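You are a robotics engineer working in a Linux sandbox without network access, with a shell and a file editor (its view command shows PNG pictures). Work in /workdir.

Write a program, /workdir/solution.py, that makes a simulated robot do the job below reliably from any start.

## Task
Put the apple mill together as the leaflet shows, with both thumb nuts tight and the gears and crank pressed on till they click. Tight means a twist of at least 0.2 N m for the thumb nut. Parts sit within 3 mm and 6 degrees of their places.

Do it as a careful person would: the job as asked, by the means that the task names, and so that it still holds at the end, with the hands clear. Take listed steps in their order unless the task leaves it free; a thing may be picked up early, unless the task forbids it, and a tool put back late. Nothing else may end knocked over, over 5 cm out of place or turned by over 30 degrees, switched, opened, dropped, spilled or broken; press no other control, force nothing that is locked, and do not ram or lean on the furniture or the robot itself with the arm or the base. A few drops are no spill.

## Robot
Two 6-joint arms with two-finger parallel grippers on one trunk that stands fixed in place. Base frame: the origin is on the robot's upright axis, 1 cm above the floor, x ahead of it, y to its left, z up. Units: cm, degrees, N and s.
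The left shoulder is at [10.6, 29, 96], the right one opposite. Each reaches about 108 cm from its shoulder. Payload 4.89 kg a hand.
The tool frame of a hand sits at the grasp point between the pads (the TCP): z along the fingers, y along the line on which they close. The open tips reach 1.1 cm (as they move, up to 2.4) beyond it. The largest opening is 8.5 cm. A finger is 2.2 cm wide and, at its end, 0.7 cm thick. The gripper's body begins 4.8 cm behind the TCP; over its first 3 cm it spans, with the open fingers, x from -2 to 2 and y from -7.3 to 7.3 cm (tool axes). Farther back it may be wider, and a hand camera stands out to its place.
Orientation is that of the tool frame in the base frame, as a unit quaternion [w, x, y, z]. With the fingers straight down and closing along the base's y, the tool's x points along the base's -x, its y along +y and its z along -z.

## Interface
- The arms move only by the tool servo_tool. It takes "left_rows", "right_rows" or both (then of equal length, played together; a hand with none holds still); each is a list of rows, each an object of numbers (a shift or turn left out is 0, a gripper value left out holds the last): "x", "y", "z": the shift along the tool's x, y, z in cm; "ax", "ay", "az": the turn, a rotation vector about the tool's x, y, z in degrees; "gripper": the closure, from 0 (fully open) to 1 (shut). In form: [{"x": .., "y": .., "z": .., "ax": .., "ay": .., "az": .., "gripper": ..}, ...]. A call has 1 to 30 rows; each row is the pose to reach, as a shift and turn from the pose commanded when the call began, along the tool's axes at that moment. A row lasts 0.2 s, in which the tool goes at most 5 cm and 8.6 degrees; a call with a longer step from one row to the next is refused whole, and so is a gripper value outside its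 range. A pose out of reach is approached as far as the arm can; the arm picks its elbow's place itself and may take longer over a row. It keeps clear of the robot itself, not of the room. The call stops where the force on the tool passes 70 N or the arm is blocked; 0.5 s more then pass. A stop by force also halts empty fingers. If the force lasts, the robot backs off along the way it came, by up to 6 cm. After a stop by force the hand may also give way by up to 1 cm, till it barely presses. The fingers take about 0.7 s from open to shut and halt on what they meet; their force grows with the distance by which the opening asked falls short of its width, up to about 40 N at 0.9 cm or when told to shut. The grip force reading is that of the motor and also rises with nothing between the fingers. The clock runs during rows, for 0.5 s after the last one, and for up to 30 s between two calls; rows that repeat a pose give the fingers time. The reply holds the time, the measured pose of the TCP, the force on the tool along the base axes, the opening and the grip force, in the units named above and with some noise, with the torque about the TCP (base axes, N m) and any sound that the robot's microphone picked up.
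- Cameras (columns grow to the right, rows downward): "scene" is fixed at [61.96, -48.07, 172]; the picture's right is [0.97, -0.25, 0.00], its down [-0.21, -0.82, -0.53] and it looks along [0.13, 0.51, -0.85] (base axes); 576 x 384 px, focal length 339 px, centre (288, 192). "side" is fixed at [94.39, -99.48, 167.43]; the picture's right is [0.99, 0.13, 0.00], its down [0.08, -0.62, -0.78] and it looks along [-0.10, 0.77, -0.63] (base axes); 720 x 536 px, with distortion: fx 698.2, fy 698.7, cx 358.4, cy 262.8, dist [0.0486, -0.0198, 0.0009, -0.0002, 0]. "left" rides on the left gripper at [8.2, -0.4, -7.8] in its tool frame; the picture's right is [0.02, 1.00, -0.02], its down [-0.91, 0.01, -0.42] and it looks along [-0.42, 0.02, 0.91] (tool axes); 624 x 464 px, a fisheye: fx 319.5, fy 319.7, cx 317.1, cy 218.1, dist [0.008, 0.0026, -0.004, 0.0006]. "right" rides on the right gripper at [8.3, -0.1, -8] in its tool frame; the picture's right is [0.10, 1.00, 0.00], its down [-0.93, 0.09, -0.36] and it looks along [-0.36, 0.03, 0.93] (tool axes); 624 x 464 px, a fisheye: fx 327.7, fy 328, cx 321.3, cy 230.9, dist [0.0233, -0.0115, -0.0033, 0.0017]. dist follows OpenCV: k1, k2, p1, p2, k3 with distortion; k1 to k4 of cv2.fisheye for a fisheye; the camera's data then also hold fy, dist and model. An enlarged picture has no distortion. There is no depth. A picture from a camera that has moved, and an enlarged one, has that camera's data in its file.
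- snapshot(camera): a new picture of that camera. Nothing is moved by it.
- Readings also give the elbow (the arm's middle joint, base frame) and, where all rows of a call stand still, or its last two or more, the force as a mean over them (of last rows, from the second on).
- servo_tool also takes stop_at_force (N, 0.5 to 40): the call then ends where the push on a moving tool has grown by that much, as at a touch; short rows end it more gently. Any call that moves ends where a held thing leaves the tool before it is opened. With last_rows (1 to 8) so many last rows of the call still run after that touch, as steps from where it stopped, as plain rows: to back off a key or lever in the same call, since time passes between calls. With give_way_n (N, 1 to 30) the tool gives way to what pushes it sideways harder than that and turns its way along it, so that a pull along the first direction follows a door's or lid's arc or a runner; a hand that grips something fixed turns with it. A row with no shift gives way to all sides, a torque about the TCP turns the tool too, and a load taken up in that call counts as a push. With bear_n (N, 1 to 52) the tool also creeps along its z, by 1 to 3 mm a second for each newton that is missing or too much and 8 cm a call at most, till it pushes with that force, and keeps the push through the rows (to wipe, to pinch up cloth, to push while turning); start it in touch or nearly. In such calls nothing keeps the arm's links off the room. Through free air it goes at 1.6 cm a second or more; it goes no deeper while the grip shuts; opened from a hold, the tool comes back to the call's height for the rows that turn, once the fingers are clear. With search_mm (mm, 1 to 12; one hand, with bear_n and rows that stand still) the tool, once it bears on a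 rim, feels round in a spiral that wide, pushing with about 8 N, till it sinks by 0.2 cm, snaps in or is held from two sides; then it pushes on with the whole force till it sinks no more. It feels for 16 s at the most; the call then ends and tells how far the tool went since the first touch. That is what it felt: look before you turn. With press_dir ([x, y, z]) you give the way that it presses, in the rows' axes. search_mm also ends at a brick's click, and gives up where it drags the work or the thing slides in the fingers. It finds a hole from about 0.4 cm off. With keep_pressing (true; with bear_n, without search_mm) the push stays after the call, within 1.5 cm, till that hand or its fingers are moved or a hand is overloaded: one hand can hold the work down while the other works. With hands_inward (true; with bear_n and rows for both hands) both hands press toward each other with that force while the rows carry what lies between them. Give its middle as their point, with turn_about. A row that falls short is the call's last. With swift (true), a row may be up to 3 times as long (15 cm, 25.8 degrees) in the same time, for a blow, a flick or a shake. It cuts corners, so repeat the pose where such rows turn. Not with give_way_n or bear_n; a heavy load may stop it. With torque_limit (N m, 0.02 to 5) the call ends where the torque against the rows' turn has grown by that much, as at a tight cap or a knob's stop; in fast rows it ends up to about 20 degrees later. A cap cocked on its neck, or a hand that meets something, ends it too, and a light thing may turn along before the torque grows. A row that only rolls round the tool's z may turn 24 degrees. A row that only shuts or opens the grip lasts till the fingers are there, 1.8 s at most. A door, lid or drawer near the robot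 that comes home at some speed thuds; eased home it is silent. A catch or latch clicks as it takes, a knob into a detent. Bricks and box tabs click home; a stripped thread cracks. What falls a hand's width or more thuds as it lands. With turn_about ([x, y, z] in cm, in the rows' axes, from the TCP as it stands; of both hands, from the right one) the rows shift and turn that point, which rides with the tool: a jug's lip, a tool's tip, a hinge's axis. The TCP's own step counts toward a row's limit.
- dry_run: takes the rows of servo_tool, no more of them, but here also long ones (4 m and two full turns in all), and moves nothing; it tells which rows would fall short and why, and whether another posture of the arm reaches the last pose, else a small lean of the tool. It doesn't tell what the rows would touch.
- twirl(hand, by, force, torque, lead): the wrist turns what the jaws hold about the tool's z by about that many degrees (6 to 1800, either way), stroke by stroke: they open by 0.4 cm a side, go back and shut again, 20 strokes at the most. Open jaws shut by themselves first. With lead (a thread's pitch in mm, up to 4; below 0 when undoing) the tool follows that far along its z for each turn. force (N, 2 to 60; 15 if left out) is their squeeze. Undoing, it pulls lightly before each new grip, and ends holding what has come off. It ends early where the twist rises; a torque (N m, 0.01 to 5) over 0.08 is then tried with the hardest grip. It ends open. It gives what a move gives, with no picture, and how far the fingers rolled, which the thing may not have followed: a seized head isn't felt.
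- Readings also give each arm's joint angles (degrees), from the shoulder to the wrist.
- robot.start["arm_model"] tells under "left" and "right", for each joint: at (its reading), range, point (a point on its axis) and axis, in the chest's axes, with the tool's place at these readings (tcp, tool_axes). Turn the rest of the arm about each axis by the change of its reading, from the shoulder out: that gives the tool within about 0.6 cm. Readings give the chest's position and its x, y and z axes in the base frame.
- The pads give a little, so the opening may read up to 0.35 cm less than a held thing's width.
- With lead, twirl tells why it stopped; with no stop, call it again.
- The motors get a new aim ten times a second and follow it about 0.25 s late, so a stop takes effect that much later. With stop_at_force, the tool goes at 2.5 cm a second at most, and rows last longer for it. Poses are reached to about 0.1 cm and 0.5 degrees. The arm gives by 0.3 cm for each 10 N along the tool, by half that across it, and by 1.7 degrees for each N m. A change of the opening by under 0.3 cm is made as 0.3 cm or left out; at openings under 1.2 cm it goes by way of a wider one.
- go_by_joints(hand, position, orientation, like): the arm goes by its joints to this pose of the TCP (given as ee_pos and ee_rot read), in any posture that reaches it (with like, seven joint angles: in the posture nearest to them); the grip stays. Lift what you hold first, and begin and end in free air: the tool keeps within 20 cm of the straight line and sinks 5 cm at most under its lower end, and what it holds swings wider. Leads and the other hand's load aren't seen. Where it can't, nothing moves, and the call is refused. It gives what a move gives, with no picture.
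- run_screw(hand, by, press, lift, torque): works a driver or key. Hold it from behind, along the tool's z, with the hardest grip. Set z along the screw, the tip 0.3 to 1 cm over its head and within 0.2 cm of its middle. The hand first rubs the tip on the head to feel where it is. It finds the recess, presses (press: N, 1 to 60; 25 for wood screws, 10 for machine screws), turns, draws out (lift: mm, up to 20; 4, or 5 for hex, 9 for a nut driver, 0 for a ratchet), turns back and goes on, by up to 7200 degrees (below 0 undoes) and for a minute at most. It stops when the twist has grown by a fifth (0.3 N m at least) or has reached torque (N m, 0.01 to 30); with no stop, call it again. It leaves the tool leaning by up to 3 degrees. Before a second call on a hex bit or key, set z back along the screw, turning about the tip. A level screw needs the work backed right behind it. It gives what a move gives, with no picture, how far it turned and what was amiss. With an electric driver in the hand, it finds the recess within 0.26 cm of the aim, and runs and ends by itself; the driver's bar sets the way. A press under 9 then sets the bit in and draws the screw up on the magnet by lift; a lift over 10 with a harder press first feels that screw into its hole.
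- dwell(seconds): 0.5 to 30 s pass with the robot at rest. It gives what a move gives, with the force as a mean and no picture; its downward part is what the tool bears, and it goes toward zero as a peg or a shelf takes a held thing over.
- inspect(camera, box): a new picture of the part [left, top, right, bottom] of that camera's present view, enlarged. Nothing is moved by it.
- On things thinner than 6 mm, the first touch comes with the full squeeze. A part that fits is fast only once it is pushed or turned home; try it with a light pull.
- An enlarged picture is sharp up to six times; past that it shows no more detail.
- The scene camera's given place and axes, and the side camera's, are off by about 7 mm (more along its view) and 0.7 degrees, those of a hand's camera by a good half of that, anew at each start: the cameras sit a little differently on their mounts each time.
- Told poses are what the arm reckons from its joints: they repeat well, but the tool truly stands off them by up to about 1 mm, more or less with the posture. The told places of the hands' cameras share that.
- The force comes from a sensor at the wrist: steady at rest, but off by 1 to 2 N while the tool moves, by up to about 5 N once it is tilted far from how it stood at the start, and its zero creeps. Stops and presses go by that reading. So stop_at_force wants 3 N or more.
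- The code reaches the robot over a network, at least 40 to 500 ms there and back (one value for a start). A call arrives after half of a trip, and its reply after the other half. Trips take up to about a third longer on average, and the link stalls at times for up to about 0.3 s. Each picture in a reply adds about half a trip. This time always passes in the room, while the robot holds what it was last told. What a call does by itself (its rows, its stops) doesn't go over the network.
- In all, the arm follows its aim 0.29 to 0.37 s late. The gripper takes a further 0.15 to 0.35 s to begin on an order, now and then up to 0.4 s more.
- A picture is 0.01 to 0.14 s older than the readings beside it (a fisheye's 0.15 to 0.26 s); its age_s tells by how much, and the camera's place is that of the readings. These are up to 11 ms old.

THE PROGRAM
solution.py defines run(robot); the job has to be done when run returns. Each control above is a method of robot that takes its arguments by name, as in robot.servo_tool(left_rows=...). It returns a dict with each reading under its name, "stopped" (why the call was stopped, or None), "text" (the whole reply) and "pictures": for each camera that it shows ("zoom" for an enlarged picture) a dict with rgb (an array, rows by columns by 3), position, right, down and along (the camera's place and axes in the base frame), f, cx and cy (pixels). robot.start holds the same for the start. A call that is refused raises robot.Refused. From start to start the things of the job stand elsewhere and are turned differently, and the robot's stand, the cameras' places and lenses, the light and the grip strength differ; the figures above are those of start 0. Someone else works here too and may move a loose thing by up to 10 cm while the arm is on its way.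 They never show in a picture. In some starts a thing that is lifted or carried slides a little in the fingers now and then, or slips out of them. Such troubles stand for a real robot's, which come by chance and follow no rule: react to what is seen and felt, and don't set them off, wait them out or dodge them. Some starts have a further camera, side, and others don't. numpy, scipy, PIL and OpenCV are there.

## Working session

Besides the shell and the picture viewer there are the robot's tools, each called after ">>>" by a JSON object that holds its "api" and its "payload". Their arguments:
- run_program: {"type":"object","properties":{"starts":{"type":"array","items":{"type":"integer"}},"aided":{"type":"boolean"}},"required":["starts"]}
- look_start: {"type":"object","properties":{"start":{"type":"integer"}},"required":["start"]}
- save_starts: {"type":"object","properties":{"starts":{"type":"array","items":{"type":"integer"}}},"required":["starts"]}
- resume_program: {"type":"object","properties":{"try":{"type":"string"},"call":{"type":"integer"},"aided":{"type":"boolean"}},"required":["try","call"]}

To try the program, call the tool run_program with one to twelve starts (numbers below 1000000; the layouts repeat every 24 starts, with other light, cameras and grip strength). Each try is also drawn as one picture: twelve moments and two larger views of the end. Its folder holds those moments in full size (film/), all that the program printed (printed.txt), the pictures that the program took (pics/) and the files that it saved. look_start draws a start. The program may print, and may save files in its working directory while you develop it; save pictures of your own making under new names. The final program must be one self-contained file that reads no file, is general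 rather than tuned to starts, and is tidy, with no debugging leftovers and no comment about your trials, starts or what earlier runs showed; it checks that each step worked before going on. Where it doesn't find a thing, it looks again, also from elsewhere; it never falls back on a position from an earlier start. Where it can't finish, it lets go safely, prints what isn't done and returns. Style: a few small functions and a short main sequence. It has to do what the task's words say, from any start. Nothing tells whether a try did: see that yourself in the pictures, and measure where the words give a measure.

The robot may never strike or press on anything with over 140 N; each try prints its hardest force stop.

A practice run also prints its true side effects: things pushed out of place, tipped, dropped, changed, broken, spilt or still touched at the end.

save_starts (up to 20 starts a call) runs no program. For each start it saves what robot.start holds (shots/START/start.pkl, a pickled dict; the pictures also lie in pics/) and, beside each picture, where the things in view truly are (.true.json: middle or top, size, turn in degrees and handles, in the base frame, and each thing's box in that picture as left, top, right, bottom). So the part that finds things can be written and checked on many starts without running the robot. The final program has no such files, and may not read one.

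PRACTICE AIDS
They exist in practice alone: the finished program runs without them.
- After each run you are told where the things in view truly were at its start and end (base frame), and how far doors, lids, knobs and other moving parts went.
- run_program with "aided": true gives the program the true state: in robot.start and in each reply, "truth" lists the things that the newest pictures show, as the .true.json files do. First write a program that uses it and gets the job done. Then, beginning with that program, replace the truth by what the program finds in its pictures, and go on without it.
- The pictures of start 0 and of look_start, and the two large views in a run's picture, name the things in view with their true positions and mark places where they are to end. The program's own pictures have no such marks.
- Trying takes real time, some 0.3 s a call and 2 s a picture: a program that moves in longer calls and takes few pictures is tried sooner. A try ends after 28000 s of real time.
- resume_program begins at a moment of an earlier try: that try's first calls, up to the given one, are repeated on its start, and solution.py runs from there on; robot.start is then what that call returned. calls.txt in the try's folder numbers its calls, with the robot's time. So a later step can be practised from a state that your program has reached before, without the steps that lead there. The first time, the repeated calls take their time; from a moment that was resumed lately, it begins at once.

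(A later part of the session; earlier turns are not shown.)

>>> {"api": "run_program", "payload": {"starts": [0], "aided": true}}

```text
start 0: the program ran to its end; ended at 6 s after 6 calls; force stops 0; side effects: none; picture: runs/004_start0/film.png
truly, at the start (base frame, cm): mill frame middle [82.0, 11.0, 80.1], turned -84.0 degrees; pulp dish middle [72.5, 29.6, 75.3], turned 100.0 degrees; long roller middle [91.0, 36.8, 77.0], turned -7.0 degrees; short roller middle [82.2, 39.0, 77.0], turned -7.0 degrees; scraper board middle [63.9, 40.7, 77.4], turned -68.0 degrees; bearing bar middle [87.6, -20.6, 73.6], turned 5.0 degrees; scraper board middle [63.4, 48.4, 77.4], turned -61.0 degrees; bearing bar middle [82.4, -30.9, 73.6], turned -130.0 degrees; hopper middle [88.5, -8.5, 77.3], turned -179.0 degrees; finger guard middle [67.0, 57.9, 74.1], turned 174.0 degrees; large gear middle [66.5, -18.3, 74.4], turned 68.0 degrees; small gear middle [64.6, 1.3, 74.4], turned 30.0 degrees; crank middle [109.3, -26.4, 74.2], turned -127.0 degrees; thumb nut middle [61.9, 21.4, 74.0], turned -86.0 degrees; thumb nut middle [70.4, -34.7, 74.0], turned 68.0 degrees; roller rest middle [86.9, 39.0, 75.1], turned -7.0 degrees
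truly, at the end (base frame, cm): mill frame middle [82.0, 11.0, 80.1], turned -84.0 degrees; pulp dish middle [72.5, 29.6, 75.3], turned 100.0 degrees; long roller middle [91.0, 36.8, 77.0], turned -7.0 degrees; short roller middle [82.2, 39.0, 77.0], turned -7.0 degrees; scraper board middle [63.9, 40.7, 77.4], turned -68.0 degrees; bearing bar middle [87.6, -20.6, 73.6], turned 5.0 degrees; scraper board middle [63.4, 48.4, 77.4], turned -61.0 degrees; bearing bar middle [82.4, -30.9, 73.6], turned -130.0 degrees; hopper middle [88.5, -8.5, 77.3], turned -179.0 degrees; finger guard middle [67.0, 57.9, 74.1], turned 174.0 degrees; large gear middle [66.5, -18.3, 74.4], turned 68.0 degrees; small gear middle [64.6, 1.3, 74.4], turned 30.0 degrees; crank middle [109.3, -26.4, 74.2], turned -127.0 degrees; thumb nut middle [61.9, 21.4, 74.0], turned -86.0 degrees; thumb nut middle [70.4, -34.7, 74.0], turned 68.0 degrees; roller rest middle [86.9, 39.0, 75.1], turned -7.0 degrees
ts allow a turn about the tool's z of: [150.0, -200.0]
chest position: [0.0, 0.01, 95.99]
chest axes: [[1.0, 0.0001, 0.0], [-0.0001, 1.0, 0.0], [0.0, 0.0, 1.0]]
clock: 2.4
left_ee_pos: [59.4, 46.69, 101.96]
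left_ee_rot: [0.0, -0.001, 1.0, -0.001]
left_contact_force: [-0.1, 0.5, 0.5]
left_torque: [-0.05, -0.03, 0.0]
left_gripper_width: 8.53
left_gripper_force: 0.0
left_joint angles: [-19.5, 6.2, 0.0, 101.7, 108.0, 89.9, -19.4]
left_elbow: [10.6, 42.89, 138.21]
right_ee_pos: [71.74, 1.05, 111.3]
right_ee_rot: [-0.08, 0.029, 0.996, -0.001]
right_contact_force: [-0.6, 0.1, 0.2]
right_torque: [0.01, -0.09, 0.02]
right_gripper_width: 8.53
right_gripper_force: 0.1
right_joint angles: [22.3, 58.7, 0.0, 3.1, 53.3, 86.4, 25.4]
right_elbow: [39.31, -27.59, 118.1]
right hand out of reach, approached as far as the arm can: row 6 (row 6: joint 3 at its end (1 is at the shoulder); short by 3.1 cm and 1.0 degrees)
right joints allow a turn about the tool's z of: [150.0, -200.0]
chest position: [0.0, 0.01, 95.99]
chest axes: [[1.0, 0.0001, 0.0], [-0.0001, 1.0, 0.0], [0.0, 0.0, 1.0]]
shot 1 top right (464, 624, 3) 327.7 1.7 ['stopped', 'text', 'taken', 'truth']
shot 2 topzoom right (624, 624, 3) 887.3 1.6 ['stopped', 'text', '2.71 times; it has an f, cx and cy of its own', 'truth']
move right 4 err [ 11.96 -10.32  -5.33] [ -0.75 -11.82  -2.29] F [-0.3, 0.1, 0.3] w 8.53 None [] 0.8
clock: 4.6
left_ee_pos: [59.41, 46.66, 101.96]
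left_ee_rot: [0.0, -0.001, 1.0, 0.0]
left_contact_force: [0.0, 0.2, 0.5]
left_torque: [-0.03, -0.01, 0.0]
left_gripper_width: 8.53
left_gripper_force: 0.1
left_joint angles: [-19.5, 6.2, 0.0, 101.7, 108.0, 89.9, -19.4]
left_elbow: [10.6, 42.89, 138.21]
right_ee_pos: [71.75, 1.15, 111.11]
right_ee_rot: [-0.08, 0.029, 0.996, -0.002]
right_contact_force: [-0.3, 0.1, 0.3]
right_torque: [0.0, -0.05, 0.02]
right_gripper_width: 8.53
right_gripper_force: 0.1
right_joint angles: [22.3, 58.6, 0.0, 3.5, 53.6, 86.4, 25.4]
right_elbow: [39.3, -27.61, 118.19]
right hand out of reach, approached as far as the arm can: row 1 (row 1: joint 3 at its end (1 is at the shoulder); short by 4.0 cm and 3.0 degrees)
right joints allow a turn about the tool's z of: [150.0, -200.0]
chest position: [0.0, 0.01, 95.99]
chest axes: [[1.0, 0.0, 0.0], [0.0, 1.0, 0.0], [0.0, 0.0, 1.0]]
shot 3 top right (464, 624, 3) 327.7 1.0 ['stopped', 'text', 'taken', 'truth']
shot 4 topzoom right (624, 624, 3) 665.7 1.0 ['stopped', 'text', '2.03 times; it has an f, cx and cy of its own', 'truth']
```

```bash
cd /workdir; d=$(ls -d runs/* | tail -1); cut -c1-600 $d/printed.txt; ls $d $d/pics
```

```text
[{'name': 'mill frame', 'centre': [82.0, 11.0, 80.1], 'size': [22.0, 21.5, 14.3], 'yaw': -84.0, 'tilt': 0, 'foot_top_z': [73.0, 87.3]}, {'name': 'pulp dish', 'centre': [72.5, 29.6, 75.3], 'size': [11.5, 9.5, 4.5], 'yaw': 100.0, 'tilt': 0, 'foot_top_z': [73.0, 77.5]}, {'name': 'long roller', 'centre': [91.0, 36.8, 77.0], 'size': [5.3, 5.3, 22.8], 'yaw': -7.0, 'tilt': 90, 'foot_top_z': [73.9, 80.1]}, {'name': 'short roller', 'centre': [82.2, 39.0, 77.0], 'size': [5.3, 5.3, 20.5], 'yaw': -7.0, 'tilt': 90, 'foot_top_z': [73.9, 80.1]}, {'name': 'scraper board', 'centre': [63.9, 40.7, 77.4], 'size':
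move right 9 err [  9.63 -10.24   6.85] [-0.47 -6.75 -2.3 ] F [-0.6, 0.1, 0.2] w 8.53 None [] 1.7
clock: 2.4
left_ee_pos: [59.4, 46.69, 101.96]
left_ee_rot: [0.0, -0.001, 1.0, -0.001]
left_contact_force: [-0.1, 0.5, 0.5]
left_torque: [-0.05, -0.03, 0.0]
left_gripper_width: 8.53
left_gripper_force: 0.0
left_joint angles: [-19.5, 6.2, 0.0, 101.7, 108.0, 89.9, -19.4]
left_elbow: [10.6, 42.89, 138.21]
right_ee_pos: [71.74, 1.05, 111.3]
right_ee_rot: [-0.08, 0.029, 0.996, -0.001]
right_contact_force: [-0.6, 0.1, 0.2]
right_torque: [0.01, -0.09, 0.02]
right_gripper_width: 8.53
right_gripper_force: 0.1
right_joint angles: [22.3, 58.7, 0.0, 3.1, 53.3, 86.4, 25.4]
right_elbow: [39.31, -27.59, 118.1]
right hand out of reach, approached as far as the arm can: row 6 (row 6: joint 3 at its end (1 is at the shoulder); short by 3.1 cm and 1.0 degrees)
right joints allow a turn about the tool's z of: [150.0, -200.0]
chest position: [0.0, 0.01, 95.99]
chest axes: [[1.0, 0.0001, 0.0], [-0.0001, 1.0, 0.0], [0.0, 0.0, 1.0]]
clock: 2.4
left_ee_pos: [59.4, 46.69, 101.96]
left_ee_rot: [0.0, -0.001, 1.0, -0.001]
left_contact_force: [-0.1, 0.5, 0.5]
left_torque: [-0.05, -0.03, 0.0]
left_gripper_width: 8.53
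left_gripper_force: 0.0
left_joint angles: [-19.5, 6.2, 0.0, 101.7, 108.0, 89.9, -19.4]
left_elbow: [10.6, 42.89, 138.21]
right_ee_pos: [71.74, 1.05, 111.3]
right_ee_rot: [-0.08, 0.029, 0.996, -0.001]
right_contact_force: [-0.6, 0.1, 0.2]
right_torque: [0.01, -0.09, 0.02]
right_gripper_width: 8.53
right_gripper_force: 0.1
right_joint angles: [22.3, 58.7, 0.0, 3.1, 53.3, 86.4, 25.4]
right_elbow: [39.31, -27.59, 118.1]
right hand out of reach, approached as far as the arm can: row 6 (row 6: joint 3 at its end (1 is at the shoulder); short by 3.1 cm and 1.0 degrees)
right joints allow a turn about the tool's z of: [150.0, -200.0]
chest position: [0.0, 0.01, 95.99]
chest axes: [[1.0, 0.0001, 0.0], [-0.0001, 1.0, 0.0], [0.0, 0.0, 1.0]]
shot 1 top right (464, 624, 3) 327.7 1.7 ['stopped', 'text', 'taken', 'truth']
shot 2 topzoom right (624, 624, 3) 887.3 1.6 ['stopped', 'text', '2.71 times; it has an f, cx and cy of its own', 'truth']
move right 4 err [ 11.96 -10.32  -5.33] [ -0.75 -11.82  -2.29] F [-0.3, 0.1, 0.3] w 8.53 None [] 0.8
clock: 4.6
left_ee_pos: [59.41, 46.66, 101.96]
left_ee_rot: [0.0, -0.001, 1.0, 0.0]
left_contact_force: [0.0, 0.2, 0.5]
left_torque: [-0.03, -0.01, 0.0]
left_gripper_width: 8.53
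left_gripper_force: 0.1
left_joint angles: [-19.5, 6.2, 0.0, 101.7, 108.0, 89.9, -19.4]
left_elbow: [10.6, 42.89, 138.21]
right_ee_pos: [71.75, 1.15, 111.11]
right_ee_rot: [-0.08, 0.029, 0.996, -0.002]
right_contact_force: [-0.3, 0.1, 0.3]
right_torque: [0.0, -0.05, 0.02]
right_gripper_width: 8.53
right_gripper_force: 0.1
right_joint angles: [22.3, 58.6, 0.0, 3.5, 53.6, 86.4, 25.4]
right_elbow: [39.3, -27.61, 118.19]
right hand out of reach, approached as far as the arm can: row 1 (row 1: joint 3 at its end (1 is at the shoulder); short by 4.0 cm and 3.0 degrees)
right joints allow a turn about the tool's z of: [150.0, -200.0]
chest position: [0.0, 0.01, 95.99]
chest axes: [[1.0, 0.0, 0.0], [0.0, 1.0, 0.0], [0.0, 0.0, 1.0]]
shot 3 top right (464, 624, 3) 327.7 1.0 ['stopped', 'text', 'taken', 'truth']
shot 4 topzoom right (624, 624, 3) 665.7 1.0 ['stopped', 'text', '2.03 times; it has an f, cx and cy of its own', 'truth']
runs/004_start0:
calls.txt
film
film.png
log.pkl
pics
printed.txt
solution.py

runs/004_start0/pics:
000_left.json
000_left.png
000_right.json
000_right.png
000_scene.json
000_scene.png
000_side.json
000_side.png
002_right.json
002_right.png
003_zoom.json
003_zoom.png
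005_right.json
005_right.png
006_zoom.json
006_zoom.png
```

```bash
cd /workdir; cat > dev/x_lib.py <<'E'
import numpy as np, time, pickle, math
from scipy.spatial.transform import Rotation as Rot
LOG=open('log.txt','w')
def log(*a): print(*a,file=LOG,flush=True)
def pose(R=np.eye(3),p=(0,0,0)):
    T=np.eye(4);T[:3,:3]=R;T[:3,3]=p;return T
def rot(ax,deg): return pose(Rot.from_euler(ax,deg,degrees=True).as_matrix())
def shift(x=0,y=0,z=0): return pose(p=(x,y,z))
inv=np.linalg.inv
DOWN=rot('y',180)
MIR=np.diag([1.,-1,1,1])
LIM=np.array([[-170,170],[-95,112],[2,164],[-66,273],[-170,170],[-175,175]])
def fk(h,q):
    T=shift(6,-42,96)@rot('z',q[0])@rot('y',q[1])@shift(z=42.5)@rot('y',q[2])@shift(0,13.35,39.2)@rot('y',-q[3])@shift(10)@rot('x',90-q[4])@rot('z',-q[5])@shift(z=-24.2)@DOWN
    return T if h=='right' else MIR@T@MIR
def ik(h,T,flip=False,margin=2):
    if h=='left':T=MIR@T@MIR
    W=T[:3,3]-24.2*T[:3,2]-(6,-42,96)
    r=np.hypot(W[0],W[1])
    q1=np.degrees(np.arctan2(W[1],W[0])-np.arcsin(13.35/r))
    L=rot('z',-q1)[:3,:3]@T[:3,:3];z=L[:,2]
    q6=np.degrees(np.arccos(np.clip(z[1],-1,1)));th=np.degrees(np.arctan2(-z[0],-z[2]))
    if flip:q6=-q6;th+=180
    K=(rot('y',th)@rot('x',90-q6))[:3,:3].T@L@DOWN[:3,:3].T
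    q7=-np.degrees(np.arctan2(K[1,0],K[0,0]))
    a=np.sqrt(r*r-13.35**2)-10*np.cos(np.radians(th));b=W[2]+10*np.sin(np.radians(th))
    c=(a*a+b*b-42.5**2-39.2**2)/(2*42.5*39.2)
    if abs(c)>1:return None
    q4=np.arccos(c);q2=np.arctan2(a,b)-np.arctan2(39.2*np.sin(q4),42.5+39.2*c)
    q2,q4=np.degrees([q2,q4]);q5=(q2+q4-th+76)%360-76
    q=np.array([q1,q2,q4,q5,q6,q7])
    return q if (q>LIM[:,0]+margin).all() and (q<LIM[:,1]-margin).all() else None
def tcp(r,h):
    w,x,y,z=r[h+'_ee_rot'];return pose(Rot.from_quat([x,y,z,w]).as_matrix(),r[h+'_ee_pos'])
def joints(r,h): return np.delete(r[h+'_joint angles'],2)
def gap(A,B):
    D=inv(A)@B;return np.linalg.norm(D[:3,3]),np.degrees(Rot.from_matrix(D[:3,:3]).magnitude())
class X:
    def __init__(s,robot):
        s.robot=robot;s.r=robot.start
        s.cam={}
        for h in('left','right'):
            if h in s.r.get('pictures',{}): p=s.r['pictures'][h]
            else: p=robot.snapshot(camera=h)['pictures'][h]
            s.cam[h]=inv(s.T(h))@pose(np.array([p['right'],p['down'],p['along']]).T,p['position'])
        s.log=[]
    def T(s,h): return tcp(s.r,h)
    def play(s,h,Ts,grip=None,hold=0,**kw):
        Ts=list(Ts)+[Ts[-1]]*hold
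        base=s.T(h)
        for i in range(0,len(Ts),30):
            rows=[]
            for T in Ts[i:i+30]:
                D=inv(base)@T
                rows.append(dict(zip(('x','y','z','ax','ay','az'),map(float,np.r_[D[:3,3],Rot.from_matrix(D[:3,:3]).as_rotvec(degrees=True)]))))
                if grip is not None: rows[-1]['gripper']=grip
            t=time.time()
            s.r=s.robot.servo_tool(**{h+'_rows':rows},**kw);base=T
            E=inv(T)@s.T(h)
            log('move',h,len(rows),'at',s.T(h)[:3,3].round(2),'err',E[:3,3].round(2),Rot.from_matrix(E[:3,:3]).as_rotvec(degrees=True).round(2),'F',s.r[h+'_contact_force'],'M',s.r[h+'_torque'],'w',s.r[h+'_gripper_width'],s.r[h+'_gripper_force'],s.r['stopped'],round(time.time()-t,1))
            for l in s.r['text'].split('\n'):
                if not l.startswith(('left_','right_','clock','chest')) and 'joints allow' not in l: log('   ',l)
            if s.r['stopped']: break
        return s.r
    def move(s,h,T,step=4.5,turn=8,**kw):
        A=s.T(h);D=inv(A)@T;rv=Rot.from_matrix(D[:3,:3]).as_rotvec();d,a=gap(A,T)
        n=max(1,int(np.ceil(max(d/step,a/turn))))
        return s.play(h,[A@pose(Rot.from_rotvec(rv*k/n).as_matrix(),D[:3,3]*k/n) for k in range(1,n+1)],**kw)
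    def jmove(s,h,q,**kw):
        q0=joints(s.r,h);n=1
        while True:
            Ts=[fk(h,q0+(q-q0)*k/n) for k in range(n+1)]
            g=np.array([gap(a,b) for a,b in zip(Ts,Ts[1:])]).max(0)
            f=max(g[0]/4.4,g[1]/7.5)
            if f<=1:break
            n=max(n+1,int(n*f))
        return s.play(h,Ts[1:],**kw)
    def travel(s,h,T,safe=100):
        q=ik(h,T);q0=joints(s.r,h)
        def low(qa,qb): return min(fk(h,qa+(qb-qa)*k/10)[2,3] for k in range(1,10))
        def up(T):
            if T[2,3]>=safe: return ik(h,T)
            for back in range(0,30,2):
                U=T.copy();U[2,3]=safe;U[0,3]-=back
                k=ik(h,U)
                if k is not None:return k
        if low(q0,q)<safe and (gap(s.T(h),T)[0]>6 or gap(s.T(h),T)[1]>20):
            if s.T(h)[2,3]<safe-1: s.jmove(h,up(s.T(h)))
            if T[2,3]<safe: s.jmove(h,up(T))
        return s.jmove(h,q,hold=2)
    def grip(s,h,c): return s.play(h,[s.T(h)],grip=c)
    def view(s,h,at,az,el,dist,floor):
        d=np.array([np.cos(np.radians(el))*np.cos(np.radians(az)),np.cos(np.radians(el))*np.sin(np.radians(az)),np.sin(np.radians(el))])
        z=-d;x=np.array([-np.sin(np.radians(az)),np.cos(np.radians(az)),0]);y=np.cross(z,x)
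        C=pose(np.array([x,y,z]).T,np.array(at)+dist*d);best=None;q0=joints(s.r,h)
        for roll in range(0,360,15):
            T=C@rot('z',roll)@inv(s.cam[h]);q=ik(h,T,margin=4)
            if q is None or not 20<q[4]<160: continue
            zs=[(T@np.array([0,y,1.2,1]))[2] for y in(-6,6)]+[(T@np.array([0,0,-24,1]))[2]-10,C[2,3]-3]
            if min(zs)<floor: continue
            c=np.abs(q-q0).sum()-40*T[2,0]
            if best is None or c<best[0]:best=(c,T)
        return None if best is None else best[1]
    def shot(s,h,box=None,tag=''):
        r=s.robot.snapshot(camera=h) if box is None else s.robot.inspect(camera=h,box=[int(b) for b in box])
        p=list(r['pictures'].values())[0]
        s.log.append(dict(tag=tag,hand=h,pic=dict(p),tcp=s.T(h) if h in s.cam else None,q=joints(s.r,h) if h in s.cam else None,truth=r.get('truth')))
        log('shot',len(s.log)-1,tag,h,p['rgb'].shape,p['f'])
        return p
    def zoom(s,h,at,az,el,dist,half,floor,tag='',full=False):
        T=s.view(h,at,az,el,dist,floor)
        if T is None: log('no view',tag,az,el);return False
        s.travel(h,T)
        p=s.robot.start['pictures'][h];k=p['f']*half/dist
        if full: s.shot(h,tag=tag+'_full')
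        s.shot(h,(p['cx']-k,p['cy']-k,p['cx']+k,p['cy']+k),tag=f'{tag} {az} {el}')
        return True
    def save(s): pickle.dump(s.log,open('log.pkl','wb'))
E
cat dev/x_lib.py > solution.py; cat >> solution.py <<'E'
def run(robot):
    x=X(robot)
    tr={}
    for t in robot.start['truth']: tr.setdefault(t['name'],[]).append(t)
    for h in x.cam: log(gap(fk(h,joints(x.r,h)),x.T(h)),ik(h,x.T(h)))
    h='left';F=pose(p=tr['mill frame'][0]['centre'])@rot('z',tr['mill frame'][0]['yaw']);yaw=tr['mill frame'][0]['yaw']
    P=lambda *p:(F@np.r_[p,1])[:3]
    x.zoom(h,P(0,0,0),180,90,38,17,90,'frame',True)
    x.zoom(h,P(0,0,0),yaw-90,35,38,17,85,'frame',True)
    x.zoom(h,P(0,0,0),yaw-150,45,38,17,90,'frame',True)
    x.zoom(h,P(0,0,0),yaw+180,45,36,17,90,'frame',True)
    for y in(-5,8):
        x.zoom(h,P(0,y,6),180,90,24,9.5,90,'wall',True)
        x.zoom(h,P(0,y,6),yaw-90,40,24,9.5,88 if y>0 else 80,'wall')
        x.zoom(h,P(-5,y,6),yaw-130,50,22,4,88,'wall')
    for n,r in(('long roller',12.5),('short roller',12.5),('pulp dish',8),('scraper board',8),('finger guard',12)):
        c=tr[n][0]['centre']
        x.zoom(h,c,180,90,28,r,86,n,True)
        x.zoom(h,c,170,50,28,r,85,n)
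    x.travel(h,tcp(robot.start,h))
    h='right'
    for n,r in(('small gear',4),('large gear',4.5),('thumb nut',3),('bearing bar',9),('hopper',12),('crank',6)):
        c=min(tr[n],key=lambda t:t['centre'][1])['centre']
        d=28 if r>8 else 20
        x.zoom(h,c,180,90,d,r,78,n,True)
        x.zoom(h,c,180,40,d,r,77,n)
        x.zoom(h,c,230,50,d,r,77,n)
    x.save()
E
```

```text
(no output)
```

>>> {"api": "run_program", "payload": {"starts": [0], "aided": true}}

```text
start 0: the program ran to its end; ended at 266 s after 165 calls; force stops 0; side effects: none; picture: runs/005_start0/film.png
truly, at the start (base frame, cm): mill frame middle [82.0, 11.0, 80.1], turned -84.0 degrees; pulp dish middle [72.5, 29.6, 75.3], turned 100.0 degrees; long roller middle [91.0, 36.8, 77.0], turned -7.0 degrees; short roller middle [82.2, 39.0, 77.0], turned -7.0 degrees; scraper board middle [63.9, 40.7, 77.4], turned -68.0 degrees; bearing bar middle [87.6, -20.6, 73.6], turned 5.0 degrees; scraper board middle [63.4, 48.4, 77.4], turned -61.0 degrees; bearing bar middle [82.4, -30.9, 73.6], turned -130.0 degrees; hopper middle [88.5, -8.5, 77.3], turned -179.0 degrees; finger guard middle [67.0, 57.9, 74.1], turned 174.0 degrees; large gear middle [66.5, -18.3, 74.4], turned 68.0 degrees; small gear middle [64.6, 1.3, 74.4], turned 30.0 degrees; crank middle [109.3, -26.4, 74.2], turned -127.0 degrees; thumb nut middle [61.9, 21.4, 74.0], turned -86.0 degrees; thumb nut middle [70.4, -34.7, 74.0], turned 68.0 degrees; roller rest middle [86.9, 39.0, 75.1], turned -7.0 degrees
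truly, at the end (base frame, cm): mill frame middle [82.0, 11.0, 80.1], turned -84.0 degrees; pulp dish middle [72.5, 29.6, 75.3], turned 100.0 degrees; long roller middle [91.0, 36.8, 77.0], turned -7.0 degrees; short roller middle [82.2, 39.0, 77.0], turned -7.0 degrees; scraper board middle [63.9, 40.7, 77.4], turned -68.0 degrees; bearing bar middle [87.6, -20.6, 73.6], turned 5.0 degrees; scraper board middle [63.4, 48.4, 77.4], turned -61.0 degrees; bearing bar middle [82.4, -30.9, 73.6], turned -130.0 degrees; hopper middle [88.5, -8.5, 77.3], turned -179.0 degrees; finger guard middle [67.0, 57.9, 74.1], turned 174.0 degrees; large gear middle [66.5, -18.3, 74.4], turned 68.0 degrees; small gear middle [64.6, 1.3, 74.4], turned 30.0 degrees; crank middle [109.3, -26.4, 74.2], turned -127.0 degrees; thumb nut middle [61.9, 21.4, 74.0], turned -86.0 degrees; thumb nut middle [70.4, -34.7, 74.0], turned 68.0 degrees; roller rest middle [86.9, 39.0, 75.1], turned -7.0 degrees
```

```bash
cd /workdir; d=$(ls -d runs/* | tail -1); grep -v '^move' $d/log.txt | cut -c1-200 | paste -sd'|' ; grep '^move' $d/log.txt | head -12 | cut -c1-200
```

```text
(np.float64(0.08406908227295931), np.float64(0.1421810695357942)) [-19.40884369   6.2463093  101.71408471 107.96039401  90.| -19.29425216]|(np.float64(0.1007166232644513), np.float64(0.14283153728455117)) [ 18.06708522   9.78798003  91.35789881 101.18174369  89.89116612|  18.41089293]|shot 0 frame_full left (464, 624, 3) 319.5|shot 1 frame 180 90 left (624, 624, 3) 604.1|shot 2 frame_full left (464, 624, 3) 319.5|shot 3 frame -174.0 35 left (624, 624, 3) 604.1|shot 4 frame_full left (464, 624, 3) 319.5|shot 5 frame -234.0 45 left (624, 624, 3) 604.1|shot 6 frame_full left (464, 624, 3) 319.5|shot 7 frame 96.0 45 left (624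, 624, 3) 563.9|shot 8 wall_full left (464, 624, 3) 319.5|shot 9 wall 180 90 left (624, 624, 3) 706.1|shot 10 wall -174.0 40 left (624, 624, 3) 706.1|shot 11 wall -214.0 50 left (624, 624, 3) 1682.8|shot 12 wall_full left (464, 624, 3) 319.5|shot 13 wall 180 90 left (624, 624, 3) 706.1|shot 14 wall -174.0 40 left (624, 624, 3) 706.1|shot 15 wall -214.0 50 left (624, 624, 3) 1682.8|shot 16 long roller_full left (464, 624, 3) 319.5|shot 17 long roller 180 90 left (624, 624, 3) 606.5|shot 18 long roller 170 50 left (624, 624, 3) 606.5|shot 19 short roller_full left (464, 624, 3) 319.5|shot 20 short roller 180 90 left (624, 624, 3) 606.5|shot 21 short roller 170 50 left (624, 624, 3) 606.5|shot 22 pulp dish_full left (464, 624, 3) 319.5|shot 23 pulp dish 180 90 left (624, 624, 3) 1030.8|shot 24 pulp dish 170 50 left (624, 624, 3) 1030.8|shot 25 scraper board_full left (464, 624, 3) 319.5|shot 26 scraper board 180 90 left (624, 624, 3) 1030.8|shot 27 scraper board 170 50 left (624, 624, 3) 1030.8|shot 28 finger guard_full left (464, 624, 3) 319.5|shot 29 finger guard 180 90 left (624, 624, 3) 639.0|shot 30 finger guard 170 50 left (624, 624, 3) 639.0|shot 31 small gear_full right (464, 624, 3) 327.7|shot 32 small gear 180 90 right (624, 624, 3) 1521.5|shot 33 small gear 180 40 right (624, 624, 3) 1521.5|shot 34 small gear 230 50 right (624, 624, 3) 1521.5|shot 35 large gear_full right (464, 624, 3) 327.7|shot 36 large gear 180 90 right (624, 624, 3) 1337.8|shot 37 large gear 180 40 right (624, 624, 3) 1337.8|shot 38 large gear 230 50 right (624, 624, 3) 1337.8|shot 39 thumb nut_full right (464, 624, 3) 327.7|shot 40 thumb nut 180 90 right (624, 624, 3) 2039.0|shot 41 thumb nut 180 40 right (624, 624, 3) 2039.0|shot 42 thumb nut 230 50 right (624, 624, 3) 2039.0|shot 43 bearing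 bar_full right (464, 624, 3) 327.7|shot 44 bearing bar 180 90 right (624, 624, 3) 905.8|shot 45 bearing bar 180 40 right (624, 624, 3) 905.8|shot 46 bearing bar 230 50 right (624, 624, 3) 905.8|shot 47 hopper_full right (464, 624, 3) 327.7|shot 48 hopper 180 90 right (624, 624, 3) 641.9|shot 49 hopper 180 40 right (624, 624, 3) 641.9|shot 50 hopper 230 50 right (624, 624, 3) 641.9|shot 51 crank_full right (464, 624, 3) 327.7|shot 52 crank 180 90 right (624, 624, 3) 978.8|shot 53 crank 180 40 right (624, 624, 3) 978.8|shot 54 crank 230 50 right (624, 624, 3) 978.8
move left 17 at [ 80.83  14.9  107.68] err [ 0.05  0.01 -0.02] [0.06 0.05 0.03] F [-0.2, 1.0, -0.5] M [-0.2, 0.01, -0.01] w 8.53 0.0 None 2.4
move left 10 at [ 59.07  12.77 100.05] err [-0.04 -0.05 -0.04] [0.11 0.04 0.2 ] F [1.0, 1.8, -1.0] M [-0.2, 0.01, -0.38] w 8.53 0.1 None 2.0
move left 3 at [59.05 12.71 95.75] err [-0.    0.06  0.02] [-0.22  0.18 -0.23] F [-0.1, 2.1, -0.6] M [-0.22, -0.02, -0.35] w 8.53 0.0 None 1.0
move left 1 at [ 59.07  12.72 100.05] err [-0.   -0.05 -0.01] [ 0.  0. -0.] F [0.1, 1.7, -1.3] M [-0.21, -0.08, -0.32] w 8.53 0.1 None 0.9
move left 11 at [67.89 28.4  99.99] err [-0.05 -0.   -0.1 ] [ 0.19 -0.12 -0.01] F [-0.1, 1.3, -1.4] M [-0.26, -0.03, -0.21] w 8.53 0.0 None 2.0
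move left 3 at [67.95 28.24 96.8 ] err [0.01 0.07 0.04] [ 0.07 -0.03  0.23] F [0.6, 1.9, -1.1] M [-0.27, 0.03, -0.33] w 8.53 0.0 None 1.1
move left 1 at [67.99 28.25 99.95] err [-0.03 -0.04  0.04] [ 0.06 -0.12 -0.15] F [0.1, 1.6, -1.7] M [-0.32, -0.04, -0.28] w 8.53 0.1 None 0.9
move left 5 at [ 76.37  29.92 100.03] err [0.01 0.05 0.01] [-0.16  0.1  -0.11] F [-0.7, 1.5, -1.5] M [-0.35, -0.06, -0.08] w 8.53 0.0 None 1.3
move left 3 at [76.42 30.03 96.82] err [ 0.06 -0.04 -0.05] [-0.18  0.16  0.03] F [0.1, 1.2, -0.7] M [-0.23, 0.06, -0.14] w 8.53 0.0 None 1.1
move left 1 at [76.36 30.04 99.99] err [-0.05  0.01 -0.03] [ 0.13  0.03 -0.06] F [0.1, 1.9, -1.1] M [-0.31, 0.03, -0.21] w 8.53 0.0 None 0.9
move left 7 at [73.4  12.39 99.99] err [0.   0.05 0.01] [0.18 0.11 0.1 ] F [0.0, 1.3, -0.4] M [-0.19, -0.01, -0.13] w 8.53 0.1 None 1.5
move left 3 at [73.42 12.4  99.57] err [-0.01  0.03  0.08] [0.07 0.14 0.07] F [0.2, 1.4, 0.0] M [-0.19, 0.04, -0.11] w 8.53 0.0 None 1.3
```

```bash
cd /workdir; cat > show.py <<'E'
import sys,pickle
from PIL import Image,ImageDraw
L=pickle.load(open(sys.argv[1],'rb'));cols=int(sys.argv[2]);sc=float(sys.argv[3]);ids=[int(a) for a in sys.argv[4:]]
ims=[Image.fromarray(L[i]['pic']['rgb']) for i in ids]
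w=max(i.width for i in ims);h=max(i.height for i in ims)
W=Image.new('RGB',(w*cols,h*((len(ims)+cols-1)//cols)))
for k,i in enumerate(ims):
    ImageDraw.Draw(i).text((3,3),f"{ids[k]} {L[ids[k]]['tag']}",fill='yellow');W.paste(i,(w*(k%cols),h*(k//cols)))
W.resize((int(W.width*sc),int(W.height*sc)),Image.LANCZOS).save('/tmp/m.png')
E
python3 show.py runs/005_start0/log.pkl 3 1 1 3 5 9 10 11 13 14 15
```

```text
(no output)
```

View /tmp/m.png

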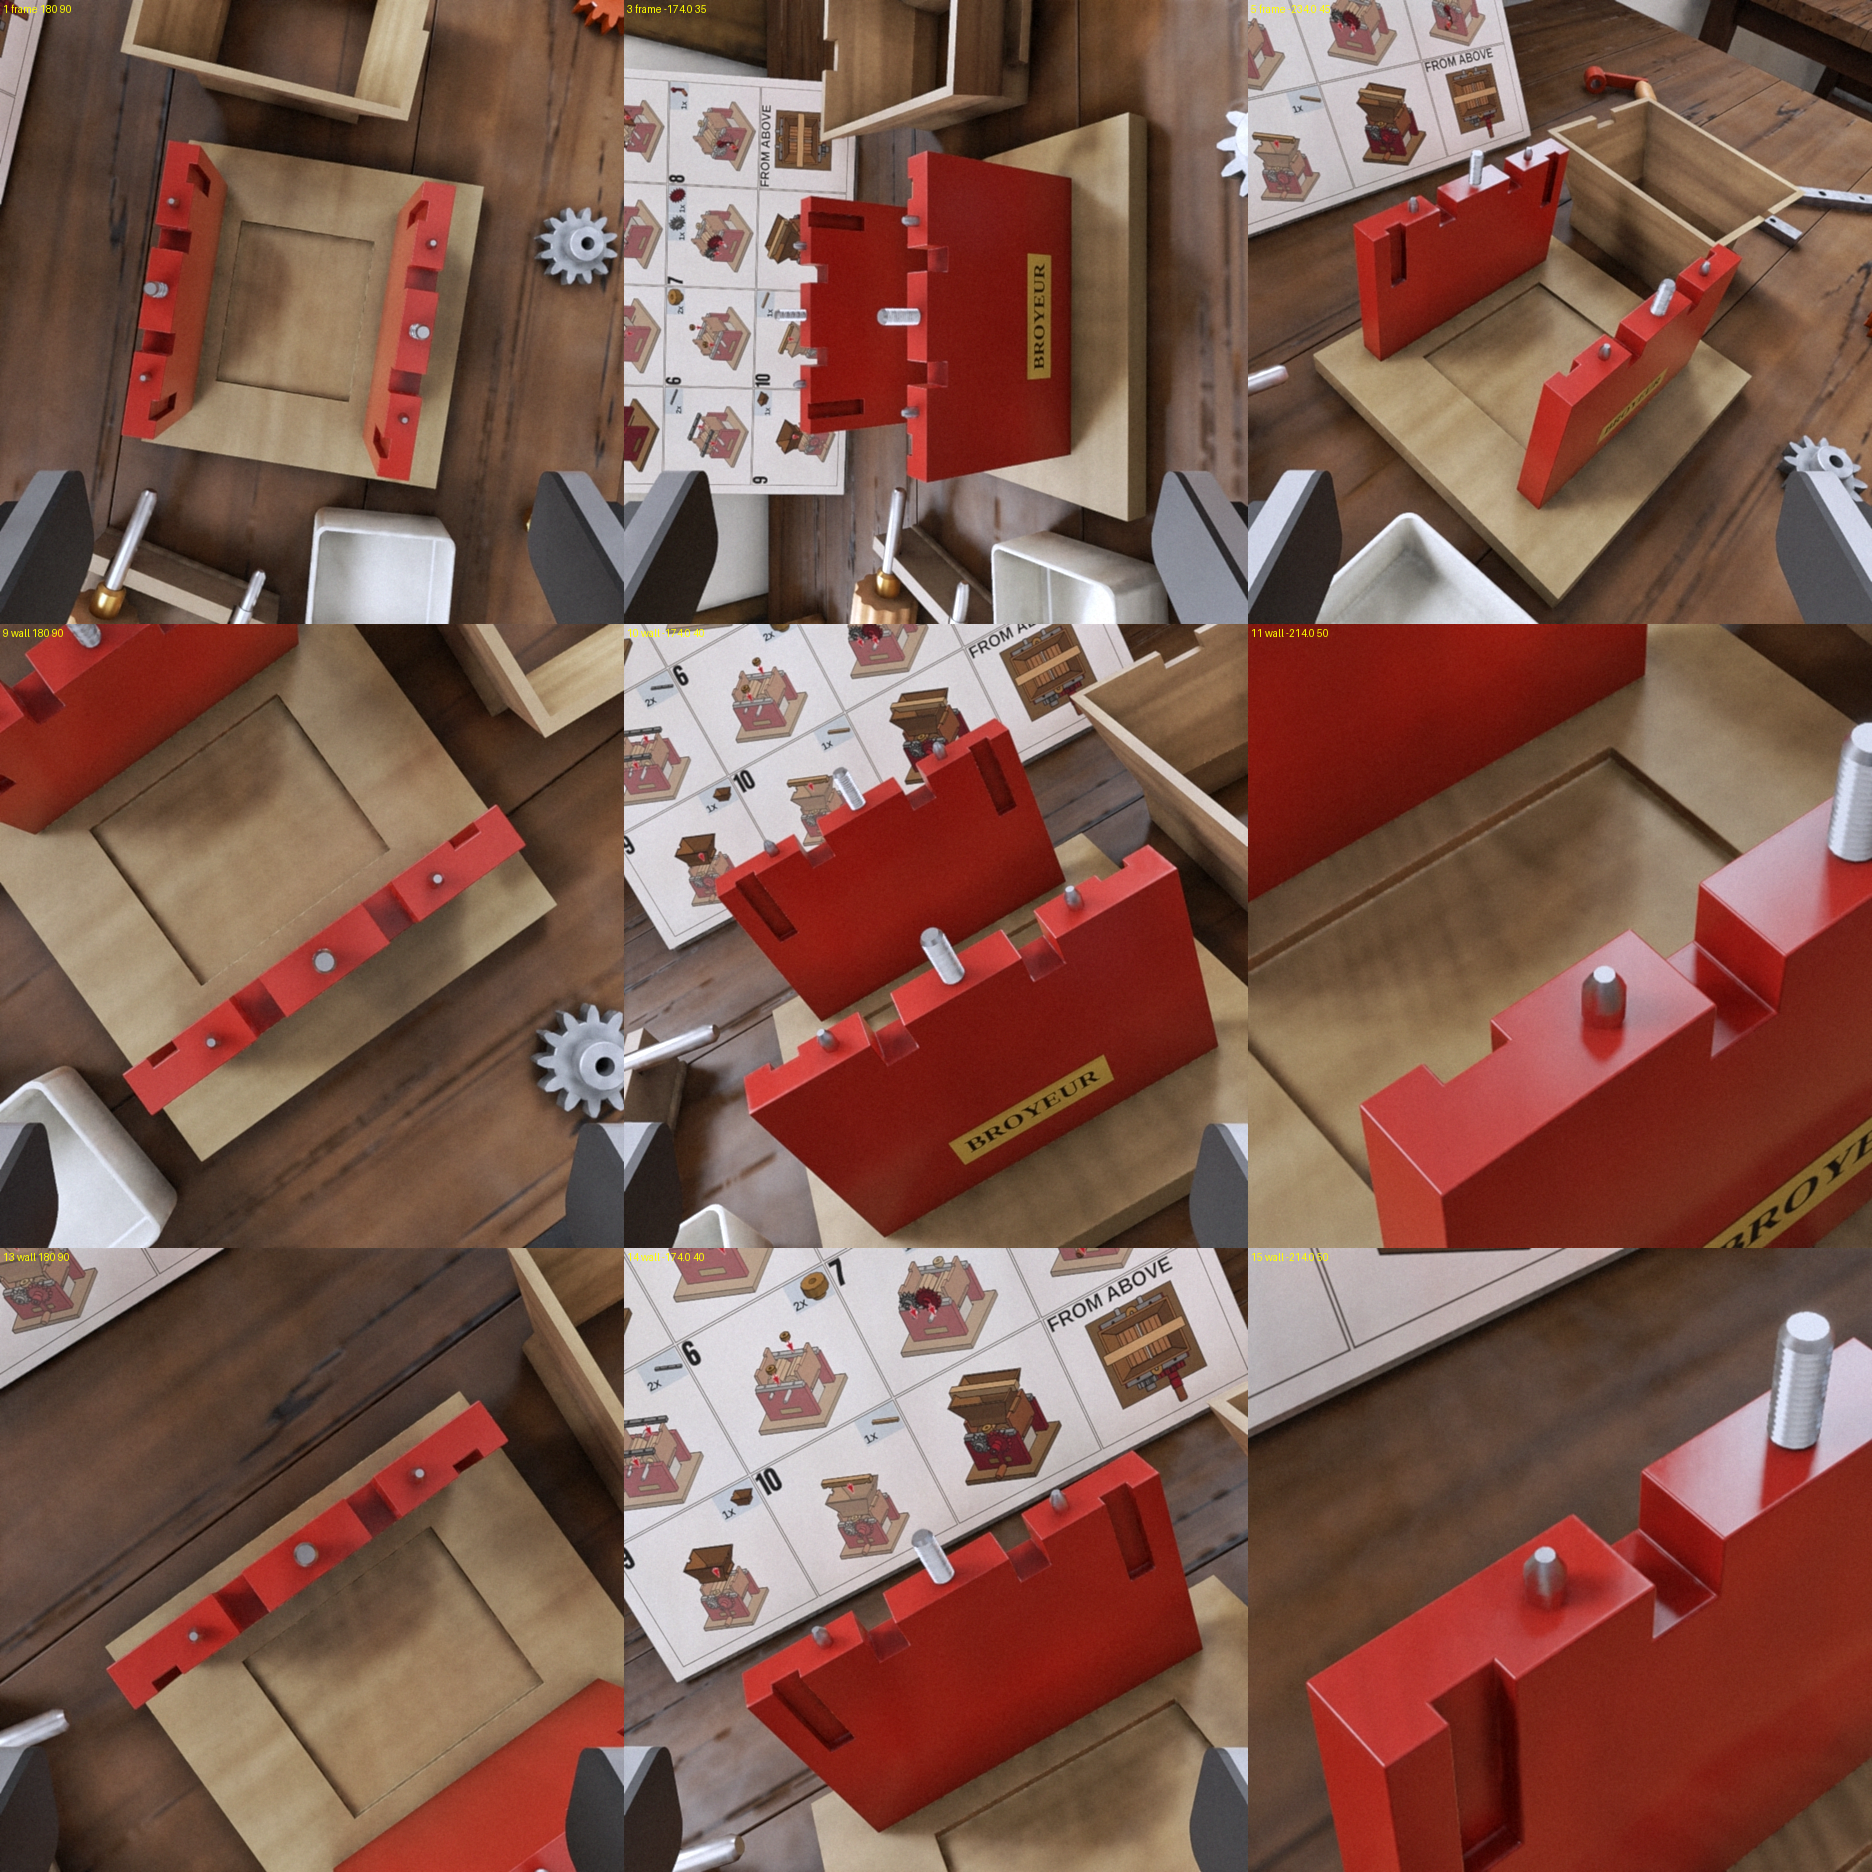

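```bash
cd /workdir; python3 show.py runs/005_start0/log.pkl 3 0.85 17 18 21 23 24 26 27 29 30; cp /tmp/m.png /tmp/m1.png;  python3 show.py runs/005_start0/log.pkl 4 0.75 32 33 36 37 40 41 44 45 48 49 50 52 53 54 46 42
```

```text
(no output)
```

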